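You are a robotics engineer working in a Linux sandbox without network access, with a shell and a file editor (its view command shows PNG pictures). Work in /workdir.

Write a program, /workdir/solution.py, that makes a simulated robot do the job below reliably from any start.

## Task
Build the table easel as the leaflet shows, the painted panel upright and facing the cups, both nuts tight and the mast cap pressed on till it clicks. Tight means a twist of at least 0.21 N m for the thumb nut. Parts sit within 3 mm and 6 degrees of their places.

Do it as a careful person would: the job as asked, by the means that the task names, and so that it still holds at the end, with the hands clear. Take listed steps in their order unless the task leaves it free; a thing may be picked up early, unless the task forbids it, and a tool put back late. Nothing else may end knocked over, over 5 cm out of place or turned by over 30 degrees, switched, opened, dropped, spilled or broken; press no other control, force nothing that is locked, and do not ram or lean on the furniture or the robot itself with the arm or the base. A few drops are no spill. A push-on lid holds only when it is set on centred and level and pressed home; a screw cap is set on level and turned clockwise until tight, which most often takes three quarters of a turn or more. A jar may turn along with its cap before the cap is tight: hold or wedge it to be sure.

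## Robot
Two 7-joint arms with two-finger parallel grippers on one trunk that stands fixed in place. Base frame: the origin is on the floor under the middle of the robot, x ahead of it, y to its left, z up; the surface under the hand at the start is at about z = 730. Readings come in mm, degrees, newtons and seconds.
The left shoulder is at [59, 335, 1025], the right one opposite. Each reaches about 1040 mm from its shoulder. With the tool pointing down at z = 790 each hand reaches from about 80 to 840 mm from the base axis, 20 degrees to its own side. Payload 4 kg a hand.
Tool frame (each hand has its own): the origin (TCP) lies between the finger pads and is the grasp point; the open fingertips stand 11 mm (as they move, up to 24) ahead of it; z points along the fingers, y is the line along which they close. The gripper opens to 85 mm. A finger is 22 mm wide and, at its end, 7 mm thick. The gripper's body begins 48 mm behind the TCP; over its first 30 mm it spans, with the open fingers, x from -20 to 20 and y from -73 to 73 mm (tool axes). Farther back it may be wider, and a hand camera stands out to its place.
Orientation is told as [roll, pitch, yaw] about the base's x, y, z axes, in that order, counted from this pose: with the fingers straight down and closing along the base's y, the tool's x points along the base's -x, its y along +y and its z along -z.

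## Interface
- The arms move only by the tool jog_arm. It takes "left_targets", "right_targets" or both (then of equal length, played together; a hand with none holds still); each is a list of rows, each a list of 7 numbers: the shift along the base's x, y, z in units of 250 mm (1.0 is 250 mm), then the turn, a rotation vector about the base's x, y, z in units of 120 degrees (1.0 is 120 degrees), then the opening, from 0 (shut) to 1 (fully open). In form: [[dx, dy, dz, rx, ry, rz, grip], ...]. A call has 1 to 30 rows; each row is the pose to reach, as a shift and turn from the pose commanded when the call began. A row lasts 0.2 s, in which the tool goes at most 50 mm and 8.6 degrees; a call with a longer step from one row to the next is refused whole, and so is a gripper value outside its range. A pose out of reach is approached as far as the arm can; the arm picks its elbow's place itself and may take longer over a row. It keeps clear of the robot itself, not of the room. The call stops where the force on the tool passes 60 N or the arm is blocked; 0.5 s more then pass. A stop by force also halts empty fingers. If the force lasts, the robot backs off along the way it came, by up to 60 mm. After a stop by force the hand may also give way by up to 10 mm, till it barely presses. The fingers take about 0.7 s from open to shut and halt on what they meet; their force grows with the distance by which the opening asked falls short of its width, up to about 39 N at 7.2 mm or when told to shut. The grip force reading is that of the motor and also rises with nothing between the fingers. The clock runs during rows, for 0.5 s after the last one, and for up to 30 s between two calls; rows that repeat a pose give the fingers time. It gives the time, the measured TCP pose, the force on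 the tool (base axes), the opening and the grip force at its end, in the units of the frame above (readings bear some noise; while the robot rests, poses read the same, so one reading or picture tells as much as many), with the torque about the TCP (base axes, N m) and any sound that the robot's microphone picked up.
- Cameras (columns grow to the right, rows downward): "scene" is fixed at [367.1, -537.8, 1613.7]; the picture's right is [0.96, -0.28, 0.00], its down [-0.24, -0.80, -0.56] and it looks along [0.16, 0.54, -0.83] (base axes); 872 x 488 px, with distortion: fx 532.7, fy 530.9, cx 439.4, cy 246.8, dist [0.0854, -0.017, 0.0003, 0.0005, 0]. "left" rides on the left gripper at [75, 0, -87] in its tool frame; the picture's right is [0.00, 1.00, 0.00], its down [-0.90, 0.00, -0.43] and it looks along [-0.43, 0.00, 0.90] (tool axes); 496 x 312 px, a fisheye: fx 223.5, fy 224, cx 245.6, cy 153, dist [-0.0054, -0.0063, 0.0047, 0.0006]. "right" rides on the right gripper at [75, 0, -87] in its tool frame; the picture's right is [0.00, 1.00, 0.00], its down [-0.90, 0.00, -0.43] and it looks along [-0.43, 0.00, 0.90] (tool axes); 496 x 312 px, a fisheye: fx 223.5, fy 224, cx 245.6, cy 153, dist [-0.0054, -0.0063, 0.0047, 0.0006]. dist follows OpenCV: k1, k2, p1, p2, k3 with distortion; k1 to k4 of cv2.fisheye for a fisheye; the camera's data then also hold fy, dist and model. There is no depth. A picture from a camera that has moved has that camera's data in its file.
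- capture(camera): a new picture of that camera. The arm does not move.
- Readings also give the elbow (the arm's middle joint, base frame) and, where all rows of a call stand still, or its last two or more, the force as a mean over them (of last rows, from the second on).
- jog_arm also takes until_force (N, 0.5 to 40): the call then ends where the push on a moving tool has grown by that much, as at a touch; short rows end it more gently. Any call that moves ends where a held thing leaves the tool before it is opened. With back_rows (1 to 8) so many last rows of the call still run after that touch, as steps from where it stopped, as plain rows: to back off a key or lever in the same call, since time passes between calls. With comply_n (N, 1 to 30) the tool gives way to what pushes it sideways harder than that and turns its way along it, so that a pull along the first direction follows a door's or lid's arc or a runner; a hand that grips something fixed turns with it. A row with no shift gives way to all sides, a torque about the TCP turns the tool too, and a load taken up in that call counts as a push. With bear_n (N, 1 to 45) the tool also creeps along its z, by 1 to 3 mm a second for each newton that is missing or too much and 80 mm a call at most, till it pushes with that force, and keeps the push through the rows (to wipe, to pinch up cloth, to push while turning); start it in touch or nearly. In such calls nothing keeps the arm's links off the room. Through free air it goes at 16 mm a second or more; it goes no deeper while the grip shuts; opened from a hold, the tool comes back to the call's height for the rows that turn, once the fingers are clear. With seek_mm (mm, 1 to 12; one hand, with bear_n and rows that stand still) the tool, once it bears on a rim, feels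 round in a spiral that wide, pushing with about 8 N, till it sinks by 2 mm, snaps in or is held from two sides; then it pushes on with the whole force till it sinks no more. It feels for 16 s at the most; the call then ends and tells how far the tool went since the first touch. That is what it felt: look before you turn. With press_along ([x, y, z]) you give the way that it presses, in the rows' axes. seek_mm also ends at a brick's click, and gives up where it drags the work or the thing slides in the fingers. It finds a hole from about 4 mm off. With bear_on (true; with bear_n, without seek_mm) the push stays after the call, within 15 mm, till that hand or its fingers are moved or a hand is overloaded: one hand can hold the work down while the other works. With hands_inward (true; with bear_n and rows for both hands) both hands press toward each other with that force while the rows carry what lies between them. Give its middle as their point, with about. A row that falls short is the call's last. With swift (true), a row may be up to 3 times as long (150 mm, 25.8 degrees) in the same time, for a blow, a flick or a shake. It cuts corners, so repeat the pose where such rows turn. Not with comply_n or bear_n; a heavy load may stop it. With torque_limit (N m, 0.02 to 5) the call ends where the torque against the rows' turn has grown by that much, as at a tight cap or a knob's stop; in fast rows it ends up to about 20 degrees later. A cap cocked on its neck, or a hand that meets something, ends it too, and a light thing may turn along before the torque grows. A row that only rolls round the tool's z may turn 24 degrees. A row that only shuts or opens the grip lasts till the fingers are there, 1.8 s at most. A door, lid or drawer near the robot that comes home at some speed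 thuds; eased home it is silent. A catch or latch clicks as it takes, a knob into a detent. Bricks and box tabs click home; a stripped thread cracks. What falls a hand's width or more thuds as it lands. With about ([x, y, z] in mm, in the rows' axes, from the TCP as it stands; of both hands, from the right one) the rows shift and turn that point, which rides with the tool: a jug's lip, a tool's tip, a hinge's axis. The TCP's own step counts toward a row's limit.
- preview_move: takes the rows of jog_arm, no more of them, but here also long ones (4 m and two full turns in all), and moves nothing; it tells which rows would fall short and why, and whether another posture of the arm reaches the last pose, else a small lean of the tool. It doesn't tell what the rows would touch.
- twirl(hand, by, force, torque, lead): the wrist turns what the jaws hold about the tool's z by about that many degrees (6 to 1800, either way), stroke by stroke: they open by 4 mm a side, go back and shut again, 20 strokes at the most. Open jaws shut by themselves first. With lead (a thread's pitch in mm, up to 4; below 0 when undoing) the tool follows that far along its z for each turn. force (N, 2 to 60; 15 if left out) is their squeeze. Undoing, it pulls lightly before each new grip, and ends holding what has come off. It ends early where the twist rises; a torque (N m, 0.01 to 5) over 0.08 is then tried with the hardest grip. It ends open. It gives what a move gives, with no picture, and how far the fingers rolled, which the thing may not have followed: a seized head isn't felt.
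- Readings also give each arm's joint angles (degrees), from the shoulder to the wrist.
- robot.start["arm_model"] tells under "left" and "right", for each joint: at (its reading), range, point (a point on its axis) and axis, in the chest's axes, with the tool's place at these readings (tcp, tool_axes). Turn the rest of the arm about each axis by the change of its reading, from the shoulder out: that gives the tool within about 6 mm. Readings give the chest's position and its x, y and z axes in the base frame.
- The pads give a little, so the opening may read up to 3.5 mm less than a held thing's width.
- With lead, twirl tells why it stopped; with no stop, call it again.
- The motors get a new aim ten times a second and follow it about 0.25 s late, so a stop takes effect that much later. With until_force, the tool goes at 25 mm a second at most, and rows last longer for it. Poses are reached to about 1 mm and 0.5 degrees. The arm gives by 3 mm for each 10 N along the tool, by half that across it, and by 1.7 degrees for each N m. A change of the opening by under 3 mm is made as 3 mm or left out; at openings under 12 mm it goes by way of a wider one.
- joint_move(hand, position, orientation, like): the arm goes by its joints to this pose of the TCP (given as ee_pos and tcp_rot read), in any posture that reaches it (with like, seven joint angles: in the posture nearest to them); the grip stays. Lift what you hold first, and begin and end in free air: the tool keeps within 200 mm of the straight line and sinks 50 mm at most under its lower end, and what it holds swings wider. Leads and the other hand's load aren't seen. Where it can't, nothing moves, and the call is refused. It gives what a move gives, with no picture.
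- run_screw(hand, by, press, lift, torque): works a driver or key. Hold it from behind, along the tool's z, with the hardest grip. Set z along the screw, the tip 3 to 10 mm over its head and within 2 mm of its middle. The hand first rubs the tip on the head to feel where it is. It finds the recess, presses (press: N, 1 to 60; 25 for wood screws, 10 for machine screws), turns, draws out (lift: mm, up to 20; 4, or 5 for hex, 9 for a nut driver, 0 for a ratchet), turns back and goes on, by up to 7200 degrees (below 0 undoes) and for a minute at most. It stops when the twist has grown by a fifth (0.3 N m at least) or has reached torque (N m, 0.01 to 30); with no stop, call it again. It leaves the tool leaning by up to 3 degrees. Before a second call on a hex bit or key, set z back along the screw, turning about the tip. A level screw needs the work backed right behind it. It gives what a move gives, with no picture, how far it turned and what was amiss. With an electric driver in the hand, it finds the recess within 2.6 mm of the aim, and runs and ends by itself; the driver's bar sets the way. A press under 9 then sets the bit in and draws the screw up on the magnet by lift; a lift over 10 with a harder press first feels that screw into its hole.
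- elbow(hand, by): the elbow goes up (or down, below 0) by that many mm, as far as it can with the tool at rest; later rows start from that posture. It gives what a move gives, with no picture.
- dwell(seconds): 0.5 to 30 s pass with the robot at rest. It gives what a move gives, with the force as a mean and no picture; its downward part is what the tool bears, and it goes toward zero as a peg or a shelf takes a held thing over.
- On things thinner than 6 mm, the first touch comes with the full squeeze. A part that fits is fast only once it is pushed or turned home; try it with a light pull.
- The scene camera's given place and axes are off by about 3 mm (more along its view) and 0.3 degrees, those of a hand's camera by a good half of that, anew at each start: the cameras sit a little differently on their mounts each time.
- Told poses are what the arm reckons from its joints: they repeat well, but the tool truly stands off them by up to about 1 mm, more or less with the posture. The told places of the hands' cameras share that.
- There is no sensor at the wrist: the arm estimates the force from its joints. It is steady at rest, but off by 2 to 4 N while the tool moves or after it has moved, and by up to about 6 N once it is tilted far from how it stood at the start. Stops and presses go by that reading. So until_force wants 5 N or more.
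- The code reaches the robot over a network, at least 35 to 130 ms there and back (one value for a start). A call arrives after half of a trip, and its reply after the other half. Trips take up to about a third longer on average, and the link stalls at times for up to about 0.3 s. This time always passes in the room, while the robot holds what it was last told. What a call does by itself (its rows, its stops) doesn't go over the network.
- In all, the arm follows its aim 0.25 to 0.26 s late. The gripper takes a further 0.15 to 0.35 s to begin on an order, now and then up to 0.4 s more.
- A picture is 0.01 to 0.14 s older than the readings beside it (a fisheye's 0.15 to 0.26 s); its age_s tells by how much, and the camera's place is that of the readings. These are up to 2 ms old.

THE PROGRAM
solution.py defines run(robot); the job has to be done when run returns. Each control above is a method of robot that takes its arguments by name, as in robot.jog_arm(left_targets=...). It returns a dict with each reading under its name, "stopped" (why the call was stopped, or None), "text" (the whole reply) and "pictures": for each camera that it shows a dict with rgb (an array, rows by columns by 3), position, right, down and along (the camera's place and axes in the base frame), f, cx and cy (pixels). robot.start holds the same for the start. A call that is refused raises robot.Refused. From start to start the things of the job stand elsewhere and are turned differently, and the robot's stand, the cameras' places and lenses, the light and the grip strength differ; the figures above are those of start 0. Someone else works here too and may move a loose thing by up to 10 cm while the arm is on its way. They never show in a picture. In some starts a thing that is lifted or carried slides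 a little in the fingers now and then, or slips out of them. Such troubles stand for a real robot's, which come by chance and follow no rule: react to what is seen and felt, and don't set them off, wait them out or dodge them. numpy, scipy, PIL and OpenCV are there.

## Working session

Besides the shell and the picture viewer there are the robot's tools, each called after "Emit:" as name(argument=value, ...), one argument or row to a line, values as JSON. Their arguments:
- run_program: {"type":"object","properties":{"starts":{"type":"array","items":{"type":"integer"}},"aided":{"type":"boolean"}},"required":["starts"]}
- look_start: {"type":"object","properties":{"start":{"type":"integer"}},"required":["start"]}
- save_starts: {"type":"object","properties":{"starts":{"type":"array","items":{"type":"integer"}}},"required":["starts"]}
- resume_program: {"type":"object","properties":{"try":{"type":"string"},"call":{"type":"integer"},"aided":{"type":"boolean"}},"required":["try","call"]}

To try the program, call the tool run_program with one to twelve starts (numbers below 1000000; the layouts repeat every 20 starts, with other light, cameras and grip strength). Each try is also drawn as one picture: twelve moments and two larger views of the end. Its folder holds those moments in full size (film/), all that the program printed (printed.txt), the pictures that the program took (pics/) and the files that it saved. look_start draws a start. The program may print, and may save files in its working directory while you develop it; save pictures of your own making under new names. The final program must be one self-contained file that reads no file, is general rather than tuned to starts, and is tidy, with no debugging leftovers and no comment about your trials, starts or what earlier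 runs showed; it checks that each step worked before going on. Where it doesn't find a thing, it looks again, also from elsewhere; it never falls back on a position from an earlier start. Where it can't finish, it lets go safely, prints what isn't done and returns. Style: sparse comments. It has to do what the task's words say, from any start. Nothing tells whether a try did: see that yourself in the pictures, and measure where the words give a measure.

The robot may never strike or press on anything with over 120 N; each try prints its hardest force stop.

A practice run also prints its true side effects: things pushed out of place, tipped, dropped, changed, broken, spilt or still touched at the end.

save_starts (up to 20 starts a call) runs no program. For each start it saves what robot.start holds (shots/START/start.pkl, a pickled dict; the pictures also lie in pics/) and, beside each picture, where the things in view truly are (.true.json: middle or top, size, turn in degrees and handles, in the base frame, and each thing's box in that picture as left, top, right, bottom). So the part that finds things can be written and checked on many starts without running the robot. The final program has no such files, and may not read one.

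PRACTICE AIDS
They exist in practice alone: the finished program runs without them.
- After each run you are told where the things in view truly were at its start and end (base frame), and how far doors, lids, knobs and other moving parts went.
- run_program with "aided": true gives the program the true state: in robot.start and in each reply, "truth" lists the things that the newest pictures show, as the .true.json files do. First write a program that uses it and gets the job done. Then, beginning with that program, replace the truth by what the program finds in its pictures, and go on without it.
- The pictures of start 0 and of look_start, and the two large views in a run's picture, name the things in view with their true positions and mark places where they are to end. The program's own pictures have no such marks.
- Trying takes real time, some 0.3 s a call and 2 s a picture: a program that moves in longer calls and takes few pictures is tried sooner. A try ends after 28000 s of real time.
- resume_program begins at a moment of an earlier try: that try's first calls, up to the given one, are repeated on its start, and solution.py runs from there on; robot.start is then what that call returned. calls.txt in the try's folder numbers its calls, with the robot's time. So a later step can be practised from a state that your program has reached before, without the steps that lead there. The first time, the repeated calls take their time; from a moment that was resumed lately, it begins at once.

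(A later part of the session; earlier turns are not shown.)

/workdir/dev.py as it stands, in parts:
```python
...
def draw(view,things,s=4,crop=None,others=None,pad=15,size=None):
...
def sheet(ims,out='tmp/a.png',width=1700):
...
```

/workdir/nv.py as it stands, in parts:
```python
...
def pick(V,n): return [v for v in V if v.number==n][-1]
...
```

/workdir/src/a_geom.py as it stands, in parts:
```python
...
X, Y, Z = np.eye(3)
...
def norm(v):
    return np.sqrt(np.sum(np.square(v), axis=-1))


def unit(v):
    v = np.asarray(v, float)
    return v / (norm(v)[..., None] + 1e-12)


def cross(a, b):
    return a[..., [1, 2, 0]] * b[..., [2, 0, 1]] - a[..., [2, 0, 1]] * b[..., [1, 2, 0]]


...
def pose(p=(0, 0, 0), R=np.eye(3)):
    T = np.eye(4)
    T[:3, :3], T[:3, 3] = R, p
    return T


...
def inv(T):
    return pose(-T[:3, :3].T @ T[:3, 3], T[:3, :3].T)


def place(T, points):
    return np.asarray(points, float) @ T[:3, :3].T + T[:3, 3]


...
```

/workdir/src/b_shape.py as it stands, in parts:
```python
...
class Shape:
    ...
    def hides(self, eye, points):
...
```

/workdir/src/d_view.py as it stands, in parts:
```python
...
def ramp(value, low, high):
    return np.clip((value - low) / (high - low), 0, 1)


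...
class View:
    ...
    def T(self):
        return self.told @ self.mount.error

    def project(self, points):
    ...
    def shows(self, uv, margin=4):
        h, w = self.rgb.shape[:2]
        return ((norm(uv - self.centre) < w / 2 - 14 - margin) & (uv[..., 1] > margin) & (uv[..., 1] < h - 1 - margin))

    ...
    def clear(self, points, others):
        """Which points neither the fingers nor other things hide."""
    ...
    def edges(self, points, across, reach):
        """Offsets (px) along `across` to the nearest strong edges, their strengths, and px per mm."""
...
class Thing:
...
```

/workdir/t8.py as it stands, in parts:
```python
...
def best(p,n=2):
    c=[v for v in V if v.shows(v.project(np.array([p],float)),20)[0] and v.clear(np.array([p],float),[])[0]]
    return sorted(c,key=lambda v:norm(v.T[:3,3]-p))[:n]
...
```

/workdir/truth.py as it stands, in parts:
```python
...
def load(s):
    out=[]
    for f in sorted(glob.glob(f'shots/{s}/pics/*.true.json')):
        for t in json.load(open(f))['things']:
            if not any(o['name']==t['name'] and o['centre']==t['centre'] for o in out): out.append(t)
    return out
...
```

```bash
cd /workdir; for r in 015_start1 015_start7 016_start1 016_start4 016_start5 016_start7 017_start15; do echo "-- $r"; awk '/^== /{on=index($0,"peg")} on' runs/$r/log.txt | grep -E 'probe|try |moved peg|^plan' | cut -c1-150 | head -14; done; grep -h 'cup' runs/017_start7/printed.txt | head -5; ls runs/017_start7
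```

```text
-- 015_start1
plan ('peg', -1) right w15.6 [  0.   0. -12.] c14.8 (z[ 0.4  0.  -0.9] x[-0.9 -0.  -0.4] s365) (z[ 0.4  0.  -0.9] x[-0.9  0.  -0.4] s506) (29.6, 29.6)
136 probe #[26] peg m0.54 e[ 3.2 -0.8 -1.9] t94/91 upright m0.63 e[ 2.7  0.3 -0.1] t2/1 False depth 5.7 [1.2  0.42 0.06] [ 0.6  0.  -1.1]
   try 0 False left -1.5 off [-0.   0.6 -1.3] [0.7 0.6 0.9] [-0.04  0.12  0.04]
plan ('peg', 1) right w15.6 [  0.   0. -12.] c15.7 (z[ 0.3  0.  -1. ] x[-1.  -0.  -0.3] s376) (z[ 0.3  0.2 -0.9] x[-1.   0.1 -0.2] s603) (29.6, 29.6)
156 probe #[31] peg m0.57 e[ 3.7  0.7 -2. ] t92/92 upright m0.00 e[ 3.3  1.1 -1.4] t0/2 False depth 4.4 [ 3.41 -1.61  0.07] [-0.6  0.3 -0.9]
   try 0 False left -1.5 off [-0.   0.7 -1.1] [0.1 2.1 1. ] [-0.25  0.06 -0.05]
-- 015_start7
plan ('peg', -1) right w15.6 [  0.   0. -12.] c14.8 (z[ 0.4  0.  -0.9] x[-0.9 -0.  -0.4] s436) (z[ 0.4 -0.  -0.9] x[-0.9  0.  -0.4] s581) (29.6, 29.6)
100 probe #[23] peg m0.63 e[ 3.7  0.6 -1.4] t93/91 upright m0.49 e[0.6 1.  0.1] t1/2 False depth 4.8 [2.51 0.03 0.26] [ 0.5  0.7 -1.4]
   try 0 False left -1.5 off [ 0.  -0.5 -0.8] [-3.6  3.8  0.8] [-0.61 -0.49 -0.26]
plan ('peg', 1) left w15.6 [  0.   0. -12.] c14.8 (z[ 0.4  0.  -0.9] x[-0.9 -0.  -0.4] s581) (z[ 0.4 -0.  -0.9] x[-0.9  0.  -0.4] s481) (29.6, 29.6)
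128 probe #[28] peg m0.65 e[ 4.4  0.3 -2.1] t91/92 upright m0.00 e[-0.2  0.3 -0.4] t1/2 False depth 4.8 [ 2.68 -0.19  0.01] [-0.4  1.1 -0.3]
   try 0 False left -1.8 off [ 0.   0.3 -0.8] [-0.6  0.2  2. ] [-0.09 -0.02  0.1 ]
-- 016_start1
plan ('peg', -1) right w15.6 [  0.   0. -12.] c14.9 (z[ 0.4  0.  -0.9] x[-0.9 -0.  -0.4] s366) (z[ 0.4 -0.  -0.9] x[-0.9  0.  -0.4] s510) (29.6, 29.6)
103 probe #[23] peg m0.51 e[0.7 0.  0.5] t90/91 upright m0.57 e[ 1.9 -0.5 -0.3] t0/0 False depth 6.3 [ 0.92 -0.33 -0.01] [ 0.4 -0.6  0.5]
   try 0 False left 0.1 off [-0.   0.1  0.2] [-1.9  0.   1.3] [-0.13  0.1   0.05]
plan ('peg', 1) right w15.6 [  0.   0. -12.] c14.9 (z[ 0.4  0.  -0.9] x[-0.9 -0.  -0.4] s339) (z[ 0.4  0.  -0.9] x[-0.9 -0.  -0.4] s631) (29.6, 29.6)
124 probe #[28] peg m0.46 e[ 1.2  0.3 -0.1] t90/91 upright m0.63 e[ 2.7  0.4 -0.2] t1/0 False depth 6.0 [1.91 0.84 0.08] [-0.2 -0.2  1.3]
   try 0 False left -0.3 off [-0.   0.3  0.2] [-1.   0.1  0.8] [-0.16  0.16  0.  ]
-- 016_start4
plan ('peg', -1) right w15.6 [  0.   0. -12.] c14.5 (z[ 0.1 -0.  -1. ] x[-1.   0.  -0.1] s308) (z[ 0.1  0.7 -0.7] x[-1.   0.1 -0.1] s387) (29.6, 29.6)
115 probe #[23] peg m0.58 e[ 1.3  0.  -0.1] t90/90 upright m0.71 e[ 2.8  0.9 -0.1] t0/0 False depth 6.2 [0.88 0.57 0.06] [-0.5  0.7  0.8]
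   try 0 False left -0.8 off [0.  0.1 0.8] [-0.9  2.1  0.3] [-0.28 -0.18  0.27]
plan ('peg', 1) right w15.6 [  0.   0. -12.] c14.5 (z[ 0.1  0.  -1. ] x[-1.  -0.  -0.1] s293) (z[ 0.1  0.7 -0.7] x[-1.   0.1 -0.1] s416) (29.6, 29.6)
136 probe #[28] peg m0.56 e[ 0.9  0.1 -0.1] t90/90 upright m0.74 e[1.5 0.6 0.2] t0/0 False depth 6.0 [0.74 0.33 0.03] [-0.9  0.   0.6]
   try 0 False left -0.5 off [-0.   0.3  0. ] [-2.   1.1  0.4] [-0.25 -0.1   0.03]
-- 016_start5
-- 016_start7
plan ('peg', -1) right w15.6 [  0.   0. -12.] c14.9 (z[ 0.4  0.  -0.9] x[-0.9 -0.  -0.4] s438) (z[ 0.4 -0.  -0.9] x[-0.9  0.  -0.4] s579) (29.6, 29.6)
104 probe #[23] peg m0.58 e[ 0.4  0.5 -0. ] t90/91 upright m0.63 e[1.4 0.5 0.3] t0/0 False depth 6.5 [ 0.44 -0.39  0.05] [-0.7 -1.1  1.1]
   try 0 False left -0.2 off [-0.   0.3  0.7] [-5.   0.2  3.3] [-0.23 -0.16 -0.01]
plan ('peg', 1) left w15.6 [  0.   0. -12.] c14.9 (z[ 0.4  0.  -0.9] x[-0.9 -0.  -0.4] s583) (z[ 0.4  0.  -0.9] x[-0.9 -0.  -0.4] s482) (29.6, 29.6)
132 probe #[28] peg m0.46 e[1.6 0.3 0.3] t90/92 upright m0.60 e[ 2.9 -0.2 -0.4] t0/0 False depth 5.3 [ 1.74 -0.15  0.07] [-0.7 -0.2 -0.8]
   try 0 False left -0.2 off [ 0.  -0.2  0.2] [-0.9  1.4  1. ] [-0.23  0.17 -0.12]
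-- 017_start15
plan ('peg', -1) right w15.6 [  0.   0. -12.] c14.9 (z[ 0.4  0.  -0.9] x[-0.9 -0.  -0.4] s367) (z[ 0.4  0.  -0.9] x[-0.9 -0.  -0.4] s508) (29.6, 29.6)
117 probe #[26] peg m0.49 e[0.6 0.4 0.3] t90/91 upright m0.50 e[-3.2  0.4  0.1] t0/2 True depth 1.3 [-0.75 -0.46  0.05] [-0.2  1.3  0.2]
121 probe #[28] peg m0.52 e[0.4 0.5 0.7] t90/92 upright m0.41 e[-3.4  0.8 -0.2] t0/1 True depth 1.3 [-0.85  0.12 -0.02] [-0.3  0.1  0.5]
125 probe #[30] peg m0.54 e[ 1.   0.7 -0.2] t90/94 upright m0.45 e[-7.4 -1.   0.2] t1/3 False depth 4.9 [ 1.03 -0.4   0.  ] [-3.2 -1.   2.6]
   try 2 False left -0.1 off [ 0.  -1.  -0.3] [-5.3 -0.1  2.4] [-0.21 -0.14  0.33]
plan ('peg', -1) right w15.6 [  0.   0. -12.] c14.9 (z[ 0.1  0.3 -0.9] x[-0.9 -0.3 -0.2] s509) (z[ 0.4  0.  -0.9] x[-0.9 -0.  -0.4] s510) (29.6, 29.6)
calls.txt
film
film.png
log.txt
notes.pkl
pics
printed.txt
solution.py
states.pkl
```

```bash
cd /workdir; sed -n 95,263p src/d_view.py
```

```text
            colours = np.log(self.sample(self.rgb, uv)[0] + 8.)
            colours = colours[colours[:, 1] > np.log(50)]
            warmth = colours[:, 0] - colours[:, 2]
            usual = np.quantile(warmth, .2) if self.mount.grey is None else self.mount.grey[0] - self.mount.grey[2]
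            colours = colours[np.abs(warmth - usual) < .1]
            if len(colours) > 30:
                self.mount.grey = np.median(colours, 0)
        return self.mount.grey

    def likeness(self, colours, uv):
        rgb = self.sample(self.rgb, uv).reshape(*uv.shape[:-1], 3)
        r, g, b = np.moveaxis(np.log(rgb + np.float32(8)) - self.grey.astype(np.float32), -1, 0)
        warm, red = r - b, (r - g) / np.maximum(r - b, .1)
        glare = {'wood': ((rgb[..., 0] > 243) & (warm > .08)) * np.float32(.8),
                 'brass': (rgb[..., 1] > 235) * (.3 + .7 * ramp(warm, .3, .6))}
        return [np.maximum(COLOURS[k](g, warm, red), glare.get(k, 0)) for k in colours]

    def clear(self, points, others):
        """Which points neither the fingers nor other things hide."""
        eye = self.T[:3, 3]
        enter, leave = self.fingers.spans(eye, points)
        free = (leave - enter).max(1, initial=0) < .004
        if len(points):
            sight = unit(points - eye)
            for thing in others:
                to = thing.middle - eye
                near = (norm(cross(sight, to)) < thing.shape.radius) & free
                if near.any():
                    back = inv(thing.T)
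                    free[near] = ~thing.shape.hides(place(back, eye), place(back, points[near] - sight[near] * 1.5))
        return free

    def edges(self, points, across, reach):
        """Offsets (px) along `across` to the nearest strong edges, their strengths, and px per mm."""
        uv = self.project(points)
        step = (self.project(points + across * .25) - uv) * 4
        scale = norm(step)
        n = step / (scale[:, None] + 1e-9)
        offsets = np.arange(-reach - 1.5, reach + 1.6, .5)
        line = uv[:, None] + n[:, None] * offsets[:, None]
        beside = (n[:, ::-1] * [1, -1])[:, None]
        profile = sum(self.sample(self.image, line + beside * k) for k in (-1, 0, 1)) / 3
        slope = norm(profile[:, 4:] - profile[:, :-4]) / 2
        a, b, c = slope[:, :-2], slope[:, 1:-1], slope[:, 2:]
        at = offsets[3:-3]
        worth = np.where((b >= a) & (b > c), np.minimum(b, 10 + b * .3) * np.exp(-.7 * (at / reach) ** 2), 0)
        k, rows = worth.argmax(1), np.arange(len(uv))
        a, b, c = a[rows, k], b[rows, k], c[rows, k]
        found = at[k] + np.clip(.25 * (a - c) / np.minimum(a - 2 * b + c, -1e-6), -.25, .25)
        return found, np.where(worth[rows, k] > 0, b, 0), scale


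class Mount:
    """What is known of one camera: how it sits, where it can expect the mat and how that looks to it."""

    def __init__(self):
        self.error, self.grey = np.eye(4), None
        self.patch = grid((380, 700), (-380, 420), 16, MAT).reshape(-1, 3)


class Thing:
    def __init__(self, kind, T):
        self.kind, self.shape, self.T = kind, SHAPES[kind], T
        self.views, self.checked, self.fallen = [], False, False

    @property
    def middle(self):
        return place(self.T, self.shape.middle)

    def outline(self, view, others=()):
        """The part of the shape's outline that the view should show, in the thing's axes."""
        outline = self.shape.outline(place(inv(self.T), view.T[:3, 3]))
        world = place(self.T, outline[0])
        keep = view.shows(view.project(world))
        keep[keep] = view.clear(world[keep], [t for t in others if t is not self])
        return [column[keep] for column in outline]


def nudged(T, delta, about):
    return shifted(turned(T, delta[3:], about), delta[:3])


def offset(T, prior, about):
    """The shift of a point (in the thing's axes) and the turn that lead from the prior to T."""
    return np.r_[place(T, about) - place(prior, about), rotvec(T[:3, :3] @ prior[:3, :3].T)]


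def leverage(arm):
    """Carries a small shift and turn over to a point that lies `arm` away."""
    lever = np.eye(6)
    lever[:3, 3:] = np.radians(cross(np.eye(3), arm)).T
    return lever


def doubt(shift, turn, R=np.eye(3), pivot=np.zeros(3)):
    """Information matrix from standard deviations along and about the axes R, at a pivot beside a thing's middle."""
    link = np.kron(np.eye(2), R.T) @ leverage(pivot)
    return link.T @ np.diag(np.r_[np.broadcast_to(shift, 3), np.broadcast_to(turn, 3)] ** -2.) @ link


def weighted(view, points, across, numbers, about, reach, step, rough):
    """Normal equations for the shift and turn that bring points onto the picture's edges. Each edge may be off as a whole."""
    found, strength, scale = view.edges(points, across, reach)
    weight = ramp(strength, 2.5, 10.5) / (1 + (found / (.3 * reach)) ** 2)
    weight = np.sqrt(weight * np.minimum(1, scale * step / 4)) / .5
    rows = np.hstack([across, np.radians(cross(points - about, across))]) * scale[:, None]
    rows = np.column_stack([rows, found, np.hypot(rough * scale, .2)]) * weight[:, None]
    sums = np.zeros((numbers.max(initial=0) + 1, 8))
    np.add.at(sums, numbers, rows * rows[:, 7:])
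    normal = rows.T @ rows - (sums / (sums[:, 7:] + 1)).T @ sums
    return normal[:6, :6], normal[:6, 6]


def measure(thing, view, outline, reach, about):
    points, across, _, numbers = outline
    if not len(points):
        return np.zeros((6, 6)), np.zeros(6)
    return weighted(view, place(thing.T, points), across @ thing.T[:3, :3].T, numbers, about, reach, thing.shape.step, thing.shape.rough)


def refine(thing, views, others=(), reaches=(6, 4, 3, 2, 1.5), trust=None, prior=None, riders=()):
    """Fits a thing's pose to the pictures. Its riders move with it and count as a part of it."""
    trust = doubt(10., 15.) if trust is None else trust
    prior = thing.T if prior is None else prior
    drawn = None
    for reach in reaches:
        if drawn is None or np.hypot(*gap(drawn, thing.T)) > 4:
            drawn, outlines = thing.T, [(t, v, t.outline(v, others)) for t in (thing, *riders) for v in views]
        H, g = trust.copy(), -trust @ offset(thing.T, prior, thing.shape.middle)
        for part, view, outline in outlines:
            more, pull = measure(part, view, outline, reach, thing.middle)
            H, g = H + more, g + pull
        delta, about = np.linalg.solve(H, g), thing.middle
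        for part in (thing, *riders):
            part.T = nudged(part.T, delta, about)


def calibrate(things, views, trusts, reaches=(4, 3, 2, 1.5)):
    """Fits the things' poses and the cameras' mounts together."""
    mounts = list({id(v.mount): v.mount for v in views}.values())
    priors = [t.T for t in things]
    outlines = [(i, v, t.outline(v, things)) for i, t in enumerate(things) for v in views]
    n = 6 * (len(things) + len(mounts))
    for reach in reaches:
        H, g = np.zeros((n, n)), np.zeros(n)
        known = [(t.T, p, t.shape.middle, k) for t, p, k in zip(things, priors, trusts)]
        known += [(m.error, np.eye(4), np.zeros(3), doubt(1.5, .2)) for m in mounts]
        for i, (T, prior, about, trust) in enumerate(known):
            H[6 * i:6 * i + 6, 6 * i:6 * i + 6] = trust
            g[6 * i:6 * i + 6] = -trust @ offset(T, prior, about)
        for i, view, outline in outlines:
            more, pull = measure(things[i], view, outline, reach, things[i].middle)
            link = np.hstack([np.eye(6), -leverage(things[i].middle - view.T[:3, 3]) @ np.kron(np.eye(2), view.told[:3, :3])])
            k = np.r_[6 * i + np.arange(6), 6 * (len(things) + mounts.index(view.mount)) + np.arange(6)]
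            H[np.ix_(k, k)] += link.T @ more @ link
            g[k] += link.T @ pull
        for view in views:
            if view.width > 84:
                points, across = finger_marks(view.width)
                more, pull = weighted(view, place(view.tool, points), across @ view.tool[:3, :3].T, np.arange(len(points)),
                                      view.T[:3, 3], reach + 2, 1., 0.)
                link, k = -np.kron(np.eye(2), view.told[:3, :3]), 6 * (len(things) + mounts.index(view.mount)) + np.arange(6)
                H[np.ix_(k, k)] += link.T @ more @ link
                g[k] += link.T @ pull
        delta = np.linalg.solve(H, g).reshape(-1, 6)
        for thing, d in zip(things, delta):
            thing.T = nudged(thing.T, d, thing.middle)
        for mount, d in zip(mounts, delta[len(things):]):
            mount.error = nudged(mount.error, d, mount.error[:3, 3])
```

```bash
cd /workdir; cat nv.py; cat > t26.py <<'E'
import pickle,sys
def notes(run):
    f=open(f'runs/{run}/notes.pkl','rb'); out=[]
    while True:
        try: out.append(pickle.load(f))
        except EOFError: return out
N=notes('017_start7')
for n in N:
    if n['n'] in (71,110,111):
        print(n['n'],[(q['name'],q['centre'],q.get('size'),q['tilt']) for q in n['truth'] if any(k in q['name'] for k in ('peg','rail','mast','cup','nut','wash'))])
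E
python t26.py; cat runs/017_start7/printed.txt | tail -5 | cut -c1-600
```

```text
# helpers to replay the notes of a run
from dev import *
class N: pass
def notes(run):
    out=[]; M={}
    with open('/workdir/runs/%s/notes.pkl'%run,'rb') as f:
        while True:
            try: d=pickle.load(f)
            except EOFError: break
            focal,centre,bend,told,err,grey=d['cam']; m=Mount(); m.grey=grey
            pic=dict(rgb=cv2.imdecode(d['png'],1),f=focal[0],fy=focal[1],cx=centre[0],cy=centre[1],dist=bend,position=told[:3,3],right=told[:3,0],down=told[:3,1],along=told[:3,2])
            v=View(pic,d['tool'],d['width'],m); m.error=err; m.grey=v.grey=grey; v.truth=d['truth']; v.number=d['n']; v.tag=d['tag']; v.before=d.get('before')
            v.things=[Thing(k,T) for k,T,_ in d['things']]; v.focus=[t for t,x in zip(v.things,d['things']) if x[2]]
            out.append(v)
    return out
def pick(V,n): return [v for v in V if v.number==n][-1]
def show(run,nums,size=560,pad=25,extra=()):
    V=notes(run); ims=[]
    for n in nums:
        v=pick(V,n); im=draw(v,v.focus+[t for t in v.things if t.kind in extra],crop=v.focus[:1],others=v.things,pad=pad,size=size).copy()
        cv2.putText(im,'%d %s'%(n,v.tag),(3,15),0,.5,(255,255,255),1); ims.append(im)
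    sheet(ims)
if __name__=='__main__':
    show(sys.argv[1],list(map(int,sys.argv[2].split(','))),*map(int,sys.argv[3:]))
71 [('thick washer', [659.0, 15.0, 938.0], [22.0, 22.0, 4.0], 0), ('white water cup', [430.0, -291.0, 759.0], [38.0, 38.0, 34.0], 0), ('thick washer', [660.0, 196.0, 938.0], [22.0, 22.0, 4.0], 0), ('white water cup', [689.0, -304.0, 759.0], [38.0, 38.0, 34.0], 0), ('dark peg', [553.0, -76.0, 750.0], [16.0, 16.0, 44.0], 90), ('dark peg', [553.0, -128.0, 750.0], [16.0, 16.0, 44.0], 90), ('dark peg', [664.0, 105.0, 926.0], [16.0, 16.0, 44.0], 90), ('easel cross rail', [659.0, 105.0, 925.0], [220.0, 26.0, 22.0], 0), ('short mast', [659.0, 105.0, 958.0], [22.0, 14.0, 86.0], 0), ('thumb nut', [660.0, 195.0, 947.0], [28.0, 28.0, 14.0], 0), ('thumb nut', [659.0, 15.0, 947.0], [28.0, 28.0, 14.0], 0)]
110 [('thick washer', [660.0, 15.0, 938.0], [22.0, 22.0, 4.0], 0), ('white water cup', [581.0, 142.0, 777.0], [38.0, 38.0, 34.0], 0), ('thick washer', [660.0, 196.0, 938.0], [22.0, 22.0, 4.0], 0), ('white water cup', [581.0, 69.0, 777.0], [38.0, 38.0, 34.0], 0), ('dark peg', [553.0, -76.0, 750.0], [16.0, 16.0, 44.0], 90), ('dark peg', [553.0, -128.0, 750.0], [16.0, 16.0, 44.0], 90), ('dark peg', [665.0, 106.0, 927.0], [16.0, 16.0, 44.0], 92), ('easel cross rail', [659.0, 105.0, 925.0], [220.0, 26.0, 22.0], 0), ('short mast', [659.0, 105.0, 958.0], [22.0, 14.0, 86.0], 0), ('thumb nut', [660.0, 195.0, 947.0], [28.0, 28.0, 14.0], 0), ('thumb nut', [660.0, 15.0, 947.0], [28.0, 28.0, 14.0], 0)]
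111 [('thick washer', [660.0, 15.0, 938.0], [22.0, 22.0, 4.0], 0), ('white water cup', [581.0, 142.0, 777.0], [38.0, 38.0, 34.0], 0), ('thick washer', [660.0, 196.0, 938.0], [22.0, 22.0, 4.0], 0), ('white water cup', [581.0, 69.0, 777.0], [38.0, 38.0, 34.0], 0), ('dark peg', [553.0, -76.0, 750.0], [16.0, 16.0, 44.0], 90), ('dark peg', [553.0, -128.0, 750.0], [16.0, 16.0, 44.0], 90), ('dark peg', [665.0, 106.0, 927.0], [16.0, 16.0, 44.0], 92), ('easel cross rail', [659.0, 105.0, 925.0], [220.0, 26.0, 22.0], 0), ('short mast', [659.0, 105.0, 958.0], [22.0, 14.0, 86.0], 0), ('thumb nut', [660.0, 195.0, 947.0], [28.0, 28.0, 14.0], 0), ('thumb nut', [660.0, 15.0, 947.0], [28.0, 28.0, 14.0], 0)]
```

```bash
cd /workdir; sed -n 120,288p src/e_find.py
```

```text
        seen = view.shows(view.project(points))
        seen[seen] = view.clear(points[seen], [t for t in others if t is not thing])
        return np.sum(seen / norm(points - view.T[:3, 3]))
    return [v for v in sorted(views, key=worth, reverse=True)[:count] if worth(v) > 0]


def support(thing, views, others):
    """The length of a thing's edges that the pictures bear out, and the length that they should show."""
    sums = np.zeros(2)
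    for view in views:
        points, across, rims, _ = thing.outline(view, others)
        if len(points):
            found, strength, scale = view.edges(place(thing.T, points), across @ thing.T[:3, :3].T, 2.5)
            weight = np.minimum(scale * thing.shape.step, 4) * np.where(rims, 1, .6)
            sums += [weight @ (ramp(strength, 2, 7) * np.exp(-(found / (.7 + .25 * scale)) ** 2)), weight.sum()]
    return sums


def tint(thing, views, others):
    """The share of a thing's visible surface that has its colour."""
    shape, sums = thing.shape, np.array([0, .5])
    for view in views:
        eye = place(inv(thing.T), view.T[:3, 3])
        faces = shape.faces[np.sum(shape.faces[:, 1] * unit(eye - shape.faces[:, 0]), 1) > .3, 0]
        faces = place(thing.T, faces[~shape.hides(eye, faces)])
        faces = faces[view.shows(view.project(faces)) & view.clear(faces, [t for t in others if t is not thing])]
        if len(faces):
            weight = (300 / norm(thing.middle - view.T[:3, 3])) ** 2
            sums += [view.likeness([shape.colour], view.project(faces))[0].sum() * weight, len(faces) * weight]
    return sums[0] / sums[1]


def merit(thing, views, others):
    """Near 0.8 for a thing that is plainly there, under 0.4 for one that is not."""
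    shown, due = support(thing, views, others)
    return shown / (due + 20) * ramp(tint(thing, views, others), .05, .35)


def update(thing, views, others, near, far, prior=None, riders=(), jumps=()):
    """Fits a thing near its expected pose, unless the pictures clearly show that it has moved. Tells whether it has."""
    group, prior = (thing, *riders), thing.T if prior is None else prior
    links, about = [inv(thing.T) @ t.T for t in group], thing.shape.middle

    def settle(T):
        for part, link in zip(group, links):
            part.T = squared(T @ link)

    def fit(start, reaches, trust):
        # A thing that looks a little too small seems to lie farther off, which is no real shift.
        depth = np.r_[.02 * (place(prior, about) - views[-1].T[:3, 3]), 0, 0, 0]
        lenient = np.linalg.inv(np.linalg.inv(trust) + np.outer(depth, depth))
        settle(start)
        refine(thing, views, others, reaches, lenient, prior, riders)
        shown, due = sum(support(part, views, others) for part in group)
        miss = np.linalg.solve(trust, lenient @ offset(thing.T, prior, about))
        return shown - .3 * due - miss @ far @ miss, due, miss @ near @ miss, nudged(prior, miss, place(prior, about))

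    worth, due, surprise, T = fit(thing.T, (4, 3, 2, 1.5), near)
    better, _, _, moved = max((fit(start, (8, 6, 4, 3, 2, 1.5), far) for start in (T, *jumps)), key=lambda f: f[0])
    changed = better > worth + .08 * due + 6 or surprise > 14 and better > worth - 3
    if changed: log('   moved', thing.kind, round(worth), round(better), round(due), round(surprise), offset(moved, prior, thing.shape.middle).round(1))  # dev
    settle(moved if changed else T)
    return changed


def overlap(thing, others):
    """The share of a thing that lies inside others or under the table."""
    points = place(thing.T, thing.shape.faces[:, 0] - thing.shape.faces[:, 1] * 1.5)
    inside = points[:, 2] < TABLE - 1
    for other in others:
        if other is not thing and norm(other.middle - thing.middle) < other.shape.radius + thing.shape.radius:
            inside |= other.shape.holds(place(inv(other.T), points))
    return inside.mean()


def variants(thing, fallen):
    """Poses that a first fit may have been taken for."""
    x, y, z = thing.T[:3, :3].T
    turns = {'ledge': [y * 15, y * -15, Z * 180], 'rail': [y * 20, y * -20, y * 90],
             'clamp': [x * 20, x * -20, y * 15, y * -15, Z * 180]}.get(thing.kind, [])
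    if thing.kind in ('upright', 'mast', 'peg'):
        turns = [Z * 180]
    if thing.kind in ('nut', 'cap', 'cup'):
        axes = [Z, -Z, -z] + [n * np.sin(a) + Z * np.cos(a) for a, k in ((.5, 6), (1, 9), (1.57, 12), (2.2, 6)) for n in circle(k)]
        turns = [rotvec(swing(z, axis)) for axis in axes if fallen or axis[2] > -.3]
    return [Thing(thing.kind, turned(thing.T, turn, thing.middle)) for turn in turns]


def trust_in(thing):
    if thing.kind == 'washer':
        return doubt(5., 2.)
    return FLAT if thing.kind in LANDMARKS else doubt(5., 15.)


def levelled(thing, things):
    """The thing lying flat on the ground, if it all but does."""
    R, hull = thing.T[:3, :3], place(thing.T, thing.shape.hull)
    floor = ground(hull, [t for t in things if t is not thing], .1)
    k = np.abs(R[2]).argmax()
    up = R[:, k] * np.sign(R[2, k])
    if thing.kind in ROUND and k != 2:
        up = unit(Z - R[:, 2] * R[2, 2])
    if angle(up, Z) > 18 or thing.kind == 'panel' or np.ptp(floor) > 1 and thing.kind != 'ledge':
        return None
    flat = Thing(thing.kind, turned(thing.T, rotvec(swing(up, Z)), thing.middle))
    sunk = floor.max() - place(flat.T, thing.shape.hull)[:, 2].min()
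    flat.T = shifted(flat.T, Z * (sunk + 8 * (thing.kind == 'washer' and sunk < -4)))
    return flat if abs(flat.middle[2] - thing.middle[2]) < 3 else None


def polish(thing, views, things, fallen=False):
    """Tries other ways in which a thing may lie, and keeps the one that explains the most."""
    others = [t for t in things if t is not thing]
    views = best_views(thing, views, others, 5)

    def worth(fit):
        shown, due = support(fit, views, others)
        return (shown - .4 * due) * (1 - 3 * overlap(fit, others))

    fits = variants(thing, fallen)
    for fit in fits:
        refine(fit, views, others, (4, 3, 2), doubt(3., 12.))
    fits = [Thing(thing.kind, thing.T)] + sorted(fits, key=worth)[-4:]
    for fit in fits:
        refine(fit, views, others, (3, 2.5, 2, 1.5, 1.5), trust_in(fit))
    best = max(fits, key=worth)
    flat = levelled(best, others)
    if flat:
        refine(flat, views, others, (3, 2, 1.5), FLAT)
    thing.T = flat.T if flat and worth(flat) > .8 * worth(best) else best.T


def landmark(chart, kind, things, headings=None):
    """The mat, the easel's base or the leaflet, or None."""
    free = chart.points[..., 2] < TABLE + 6 if kind == 'leaflet' else chart.points[..., 2] > 0
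    for likely, thing in chart.guesses(kind, RESTS[kind][0][0], free, 1, headings):
        log(kind, round(likely, 2), thing.middle)  # dev
        if likely > (.45 if kind == 'leaflet' else .58):
            refine(thing, best_views(thing, chart.views, things, 6), things, (7, 6, 5, 4, 3, 2, 1.5), FLAT)
            return thing


def search(chart, kind, count, things, fallen=False):
    """Up to `count` more things of a kind that the chart's pictures show."""
    free = np.ones(chart.points.shape[:2], bool)
    standing = Solids.join(t.shape.solids.moved(t.T) for t in things if t.kind not in ('mat', 'base'))
    for i in range(len(standing)):
        free &= standing[i:i + 1].distance(chart.points.reshape(-1, 3) + Z * 7).reshape(free.shape) > 2
    usual, odd, _ = RESTS[kind]
    guesses = [g for rest in usual + odd * fallen for g in chart.guesses(kind, rest, free, count + 3)]
    guesses = sorted(guesses, key=lambda g: -g[0])[:count * len(usual + odd * fallen) + 3]
    fits = []
    for likely, thing in guesses:
        views = best_views(thing, chart.views, things, 5)
        refine(thing, views, things, (6, 5, 4, 3, 2, 1.5), trust_in(thing))
        fits.append((likely + merit(thing, views, things) - overlap(thing, things), likely, thing))
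    tried = []
    for rank, likely, thing in sorted(fits, key=lambda f: -f[0]):
        if rank < .65 or len(tried) > count + 1 or sum(worth > .65 for worth, _, _ in tried) >= count:
            break
        if all(norm(thing.middle - t.middle) > 6 or worth < .5 for worth, _, t in tried):
            polish(thing, chart.views, things, fallen)
            tried.append((merit(thing, best_views(thing, chart.views, things, 5), things) - overlap(thing, things), likely, thing))
    found = []
    for worth, likely, thing in sorted(tried, key=lambda f: -f[0] - .5 * f[1]):
        if worth > .4 and worth + likely > 1 and len(found) < count and overlap(thing, found) < .05:
            found.append(thing)
    log(kind, *[(round(w, 2), round(k, 2), *t.middle.astype(int).tolist(), int(angle(t.T[:3, 2], Z)), t in found) for w, k, t in tried])  # dev
    return found
```

```bash
cd /workdir; for r in 017_start7 017_start4 017_start5; do grep -E 'take.*rail|inspect.*rail|done.* rail' runs/$r/log.txt | cut -c1-100; done; cat dev.py | head -60
```

```text
82 take #[20] rail m0.89 e[-0.  -0.1  0.4] t0/0 [ 0.5  0.   0.1 -0.  -0.  -0.2]
108 done #[23] rail m0.78 e[-0.6  0.   0. ] t0/0 [ 0.  -0.2  0.  -0.1  0.   0.1]
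87 take #[20] rail m0.89 e[-0.   0.1  0.4] t0/0 [-0.   0.3 -0.  -0.  -0.1 -0.1]
112 done #[23] rail m0.81 e[-0.4 -0.7 -0. ] t0/0 [-0.  -0.1 -0.  -0.1  0.  -0.1]
113 inspect #[23] rail m0.72 e[-1.2  0.1  0.4] t1/0
121 take #[24] rail m0.86 e[-0.9  0.   0.4] t0/0 [ 0.4 -0.1  0.  -0.1 -0.1 -0.2]
140 done #[27] rail m0.76 e[-0.7  0.4  0. ] t0/0 [ 0.3 -0.3 -0.  -0.1 -0.   0. ]
import glob,pickle,sys,time,os
os.environ.setdefault('OPENBLAS_NUM_THREADS','1')
exec(''.join(open(f).read() for f in sorted(glob.glob('/workdir/src/*.py'))))
np.set_printoptions(precision=2,suppress=True,linewidth=190)
CAM=pose(EYE,np.array([[0,1,0],[-.9037,0,-.4281],[-.4281,0,.9037]]).T)
def views_of(path):
    P=pickle.load(open(path,'rb')); M={'left':Mount(),'right':Mount()}; out=[]; fs={}
    names=sorted(glob.glob(os.path.dirname(path)+'/pics/*.png'))[-len(P):]
    for c,name in zip(P,names+[None]*99):
        if c['model']!='fisheye': out.append(None); continue
        if 'hands' in c: h=c['cam']; p,R,w=c['hands'][h]; tool=pose(p,R)
        else:
            h='left' if 'left' in name else 'right'; w=85
            tool=pose(c['position'],np.array([c[k] for k in ('right','down','along')]).T)@inv(CAM)
        v=View(c,tool,w,M[h]); v.truth=c.get('truth'); v.hand=h; v.hands=c.get('hands'); out.append(v)
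    return out
def survey(n): return views_of(glob.glob(f'/workdir/runs/01[23]_start{n}/pics.pkl')[0])
def draw(view,things,s=4,crop=None,others=None,pad=15,size=None):
    uv=np.concatenate([view.project(place(t.T,t.shape.hull)) for t in (crop or things)])
    x0,y0=np.maximum(uv.min(0)-pad,0).astype(int); x1,y1=np.minimum(uv.max(0)+pad,[496,312]).astype(int)
    if x1<=x0+3 or y1<=y0+3: return np.zeros((8,8,3),np.uint8)
    if size: s=size/max(x1-x0,y1-y0)
    im=cv2.resize(view.rgb[y0:y1,x0:x1],None,fx=s,fy=s,interpolation=cv2.INTER_CUBIC)
    for t in things:
        p,a,r,_=t.outline(view,things if others is None else others)
        for q,k in zip(view.project(place(t.T,p)),r):
            u,v=((q-[x0,y0]+.5)*s-.5).round().astype(int); im[max(v,0):max(v+2,0),max(u,0):max(u+2,0)]=(0,0,255) if k else (0,160,0)
    return im
def sheet(ims,out='tmp/a.png',width=1700):
    rows=[[]]
    for i in ims:
        if sum(j.shape[1]+4 for j in rows[-1])+i.shape[1]>width and rows[-1]: rows.append([])
        rows[-1].append(i)
    rs=[]
    for r in rows:
        h=max(i.shape[0] for i in r); rs.append(np.hstack([np.pad(i,((0,h-i.shape[0]),(0,4),(0,0))) for i in r]))
    w=max(r.shape[1] for r in rs)
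    cv2.imwrite('/workdir/'+out,np.vstack([np.pad(r,((0,4),(0,w-r.shape[1]),(0,0))) for r in rs])[...,::-1])
def at(kind,c,R=np.eye(3)): return Thing(kind,pose(np.array(c,float)-R@SHAPES[kind].middle,R))
def kit(O):
    O=np.array(O,float); L=rot(Y*90)
    return [Thing('base',pose(O+[610,55,768])),at('upright',O+[552,240,752],L),at('upright',O+[552,296,752],L),at('mast',O+[462,427,749],L),
      at('peg',O+[503,-125,750],L),at('peg',O+[503,-177,750],L),at('peg',O+[487,-229,750],L.T),at('washer',O+[415,-135,752]),at('washer',O+[415,-185,752])]
def origin(v): return np.array(min([t for t in v.truth if 'upright' in t['name']],key=lambda t:t['centre'][1])['centre'])-[552,240,752]
def table(thing,views,others,least=6):
    """mean residual (mm) per straight edge or circle"""
    acc={}
    for v in views:
        p,a,r,_=thing.outline(v,others)
        if not len(p): continue
        f,s,k=v.edges(place(thing.T,p),a@thing.T[:3,:3].T,2.5)
        E=thing.shape.edges
        for q,n,ff,ss,kk in zip(p,a,f,s,k):
            if ss<6 or kk<1.0: continue
            d=norm(E[:,0]-q); i=d.argmin()
            if d[i]>1e-6: key='sil z%d'%(round(q[2]/12)*12); acc.setdefault(key,[]).append(ff/kk); continue
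            e=E[i]; m=e[1] if abs(e[1]@n)>abs(e[2]@n) else e[2]; o=e[2] if m is e[1] else e[1]
            if abs(m@n)<.85: continue
            if np.abs(m).max()>.9999: j=np.abs(m).argmax(); key='%s=%g(%s)'%('xyz'[j],round(q[j],1),'+' if m[j]>0 else '-'); acc.setdefault(key,[]).append(ff/kk/n[j])
            else: key='round %s'%np.round(q@np.abs(e[2]),1)+('o' if not thing.shape.cuts.__len__() or np.abs(thing.shape.cuts.distance(q[None])).min()>.01 else 'i'); acc.setdefault(key,[]).append(ff/kk/(m@n))
```

```bash
cd /workdir; cat > t26.py <<'E'
from nv import *
ims=[]
for run,nums in (('017_start7',(20,52,64,110,111)),('017_start5',(23,52,69)),('017_start4',(47,59))):
    V=notes(run)
    for n in nums:
        v=pick(V,n); r=[t for t in v.things if t.kind=='rail'][0]
        c=Thing('nut',r.T@pose([0,0,4]))
        ims.append(draw(v,[r],crop=[c],others=v.things,pad=12,size=330))
sheet(ims)
E
python t26.py
```

```text
(no output)
```

View /workdir/tmp/a.png

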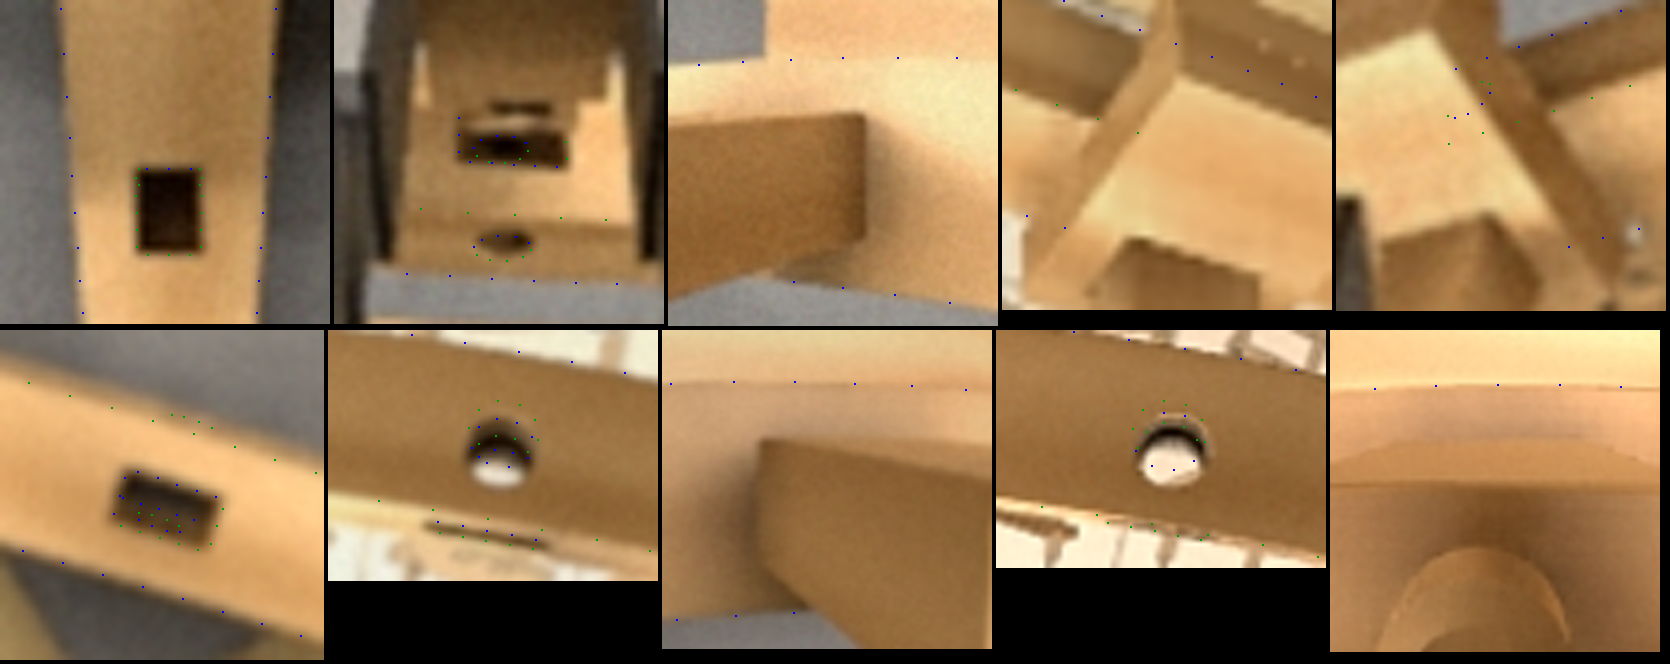

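```bash
cd /workdir; cat > t26.py <<'E'
from nv import *
def ringfit(v,T,c,ax,r0):
    # c centre, ax axis (thing frame); fit centre shift & radius from the near rim
    u=np.array([0,1.,0]); w=Z.copy(); best=np.array([0,0,r0]); 
    a=np.linspace(0,2*np.pi,24,endpoint=False); n=np.outer(np.cos(a),u)+np.outer(np.sin(a),w)
    out=[]
    for dz in np.arange(-3,3.1,.5):
        p=c+w*dz+n*r0; f,s,k=v.edges(place(T,p),n@T[:3,:3].T,2); out.append(((np.minimum(s,15)*np.exp(-(f/.8)**2)).sum(),dz))
    best[1]=max(out)[1]
    for it in range(3):
        p=c+u*best[0]+w*best[1]+n*best[2]; P=place(T,p); ray=unit(P-v.T[:3,3]); N=n@T[:3,:3].T
        tan=cross(N,T[:3,:3]@ax); ac=unit(cross(tan,ray)); ac*=np.sign((ac*N).sum(1))[:,None]
        f,s,k=v.edges(P,ac,2); wt=ramp(s,3,10); g=(ac*N).sum(1)
        A=np.c_[np.cos(a),np.sin(a),np.ones(24)]*g[:,None]
        best+=np.linalg.lstsq(A*wt[:,None],f/k*wt,rcond=None)[0]
    return best,wt.mean()
for run in ('017_start7','017_start5','017_start4','016_start1','016_start7','016_start4'):
    for v in notes(run):
        for t in v.things:
            if t.kind in('rail','mast','upright') and t in v.focus and v.tag in('sight','take','inspect','done'):
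                c,h={'rail':(11,13),'mast':(-11,4.2),'upright':(32,10)}[t.kind]
                eye=place(inv(t.T),v.T[:3,3]); p=np.array([h*np.sign(eye[0]),0,c]); d=eye-p
                if abs(unit(d)[0])>.7 and norm(d)<220 and v.clear(place(t.T,[p]),[q for q in v.things if q is not t])[0] and not t.shape.hides(eye,(p+X*np.sign(eye[0]))[None])[0] and v.shows(v.project(place(t.T,[p])))[0]:
                    b,w=ringfit(v,t.T,p,X,4.3)
                    if w>.7: print(run,v.number,t.kind,round(norm(d)),b.round(2),round(w,2))
E
python t26.py | sort -k3,3 -s | awk '{c[$3]++; if(c[$3]<=14) print}'
```

```text
017_start5 50 mast 184 [-0.11  1.54  3.92] 1.0
017_start5 51 mast 131 [-0.13  3.05  3.77] 1.0
017_start5 52 mast 131 [-0.11  2.86  3.77] 1.0
017_start5 54 mast 131 [-0.16  3.02  3.77] 1.0
017_start5 56 mast 130 [-0.08  3.12  3.69] 1.0
017_start5 60 mast 165 [-0.06  2.07  3.93] 1.0
017_start5 63 mast 179 [-0.05  1.77  4.  ] 1.0
017_start5 64 mast 125 [-0.14  2.67  3.95] 1.0
017_start5 65 mast 125 [-0.14  2.56  4.05] 1.0
017_start5 67 mast 180 [0.21 0.43 4.31] 1.0
017_start4 45 mast 178 [0.06 2.07 4.2 ] 1.0
017_start4 46 mast 125 [-0.04  2.79  3.86] 1.0
017_start4 47 mast 125 [-0.05  2.86  3.88] 1.0
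017_start4 49 mast 125 [-0.05  2.81  3.9 ] 1.0
017_start5 51 rail 125 [0.29 2.35 4.07] 1.0
017_start5 52 rail 129 [-0.06  2.64  4.  ] 1.0
017_start5 54 rail 129 [0.65 2.29 4.02] 1.0
017_start5 56 rail 127 [0.85 2.4  3.84] 1.0
017_start5 64 rail 118 [0.7  2.46 4.09] 1.0
017_start5 65 rail 119 [0.42 2.56 3.94] 1.0
017_start4 46 rail 117 [0.83 2.35 4.18] 1.0
017_start4 47 rail 119 [0.59 1.63 4.03] 0.92
017_start4 49 rail 119 [0.76 2.27 3.9 ] 1.0
017_start4 51 rail 120 [0.05 2.34 3.76] 1.0
017_start4 53 rail 119 [-0.3   2.37  3.85] 1.0
017_start4 55 rail 119 [-0.3   2.21  3.83] 1.0
017_start4 70 rail 171 [-0.11  1.12  4.12] 1.0
017_start4 71 rail 168 [-0.09  0.93  4.14] 1.0
017_start7 12 upright 176 [0.04 0.36 3.97] 1.0
017_start7 13 upright 123 [-0.08  0.53  4.19] 1.0
017_start7 14 upright 122 [-0.05  0.18  4.14] 1.0
017_start7 15 upright 176 [0.01 0.28 4.01] 0.88
017_start7 16 upright 177 [ 0.02 -0.05  4.03] 1.0
017_start7 17 upright 123 [-0.11  0.17  4.28] 1.0
017_start7 18 upright 123 [-0.12  0.21  4.14] 1.0
017_start7 19 upright 178 [-0.1   0.08  4.06] 1.0
017_start5 12 upright 172 [0.01 0.06 3.96] 1.0
017_start5 13 upright 119 [-0.04  0.21  4.22] 1.0
017_start5 14 upright 119 [-0.05 -0.05  4.21] 0.96
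017_start5 15 upright 172 [-0.08  0.52  4.23] 0.93
017_start5 16 upright 150 [0.01 0.   3.99] 1.0
017_start5 18 upright 216 [-0.02  0.06  3.74] 1.0
```

```bash
cd /workdir; cat > t26.py <<'E'
from nv import *
ims=[]
for run,nums in (('017_start5',(68,70,72,89,90)),('016_start7',(20,21,22)),('017_start4',(58,59))):
    V=notes(run)
    for n in nums:
        try: v=pick(V,n)
        except: continue
        im=draw(v,v.focus[:1],others=v.things,pad=14,size=400).copy(); cv2.putText(im,'%d %s'%(n,v.tag),(3,15),0,.5,(255,255,255),1); ims.append(im)
sheet(ims)
E
python t26.py; sed -n 1,60p src/b_shape.py
```

```text
# ---------------------------------------------------------------- solids and shapes

def box(x, y, z, T=np.eye(4)):
    """A block from three ranges; a single number stands for plus and minus it."""
    lo, hi = np.array([(-a, a) if np.isscalar(a) else a for a in (x, y, z)], float).T
    return T @ pose((lo + hi) / 2), (hi - lo) / 2, False


def rod(radius, start, end, at=(0, 0, 0), axis=Z):
    middle = np.array(at, float) + axis * (start + end) / 2
    return pose(middle, swing(Z, axis)), np.array([radius, radius, (end - start) / 2]), True


class Solids:
    """Blocks and rods, for distances and lines of sight."""

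    def __init__(self, T, half, is_round):
        self.T = np.reshape(T, (-1, 4, 4))
        self.half = np.reshape(half, (-1, 3))
        self.round = np.array(is_round, bool)

    @staticmethod
    def of(items):
        return Solids(*[[item[k] for item in items] for k in range(3)])

    @staticmethod
    def join(groups):
        groups = [Solids.of([])] + list(groups)
        return Solids(*[np.concatenate([getattr(g, k) for g in groups]) for k in ('T', 'half', 'round')])

    def __len__(self):
        return len(self.round)

    def __getitem__(self, chosen):
        return Solids(self.T[chosen], self.half[chosen], self.round[chosen])

    def moved(self, T):
        return Solids(T @ self.T, self.half, self.round)

    def local(self, points):
        R, t = self.T[:, :3, :3], self.T[:, :3, 3]
        flat = points @ R.transpose(1, 2, 0).reshape(3, -1) - np.einsum('mi,mij->jm', t, R).ravel()
        return flat.reshape(len(points), 3, len(self)).transpose(1, 0, 2)

    def distance(self, points):
        """Signed distance of each point (rows) from each solid (columns)."""
        x, y, z = np.abs(self.local(points))
        a = np.where(self.round, np.sqrt(x * x + y * y), x) - self.half[:, 0]
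        b = np.where(self.round, -1e3, y - self.half[:, 1])
        c = z - self.half[:, 2]
        outside = np.sqrt(np.maximum(a, 0) ** 2 + np.maximum(b, 0) ** 2 + np.maximum(c, 0) ** 2)
        return outside + np.minimum(np.maximum(np.maximum(a, b), c), 0)

    def spans(self, eye, points):
        """Where the lines from the eye (0) to the points (1) enter and leave each solid."""
        o = self.local(eye[None])
        d = self.local(points) - o + 1e-9
        h = self.half.T[:, None]
```

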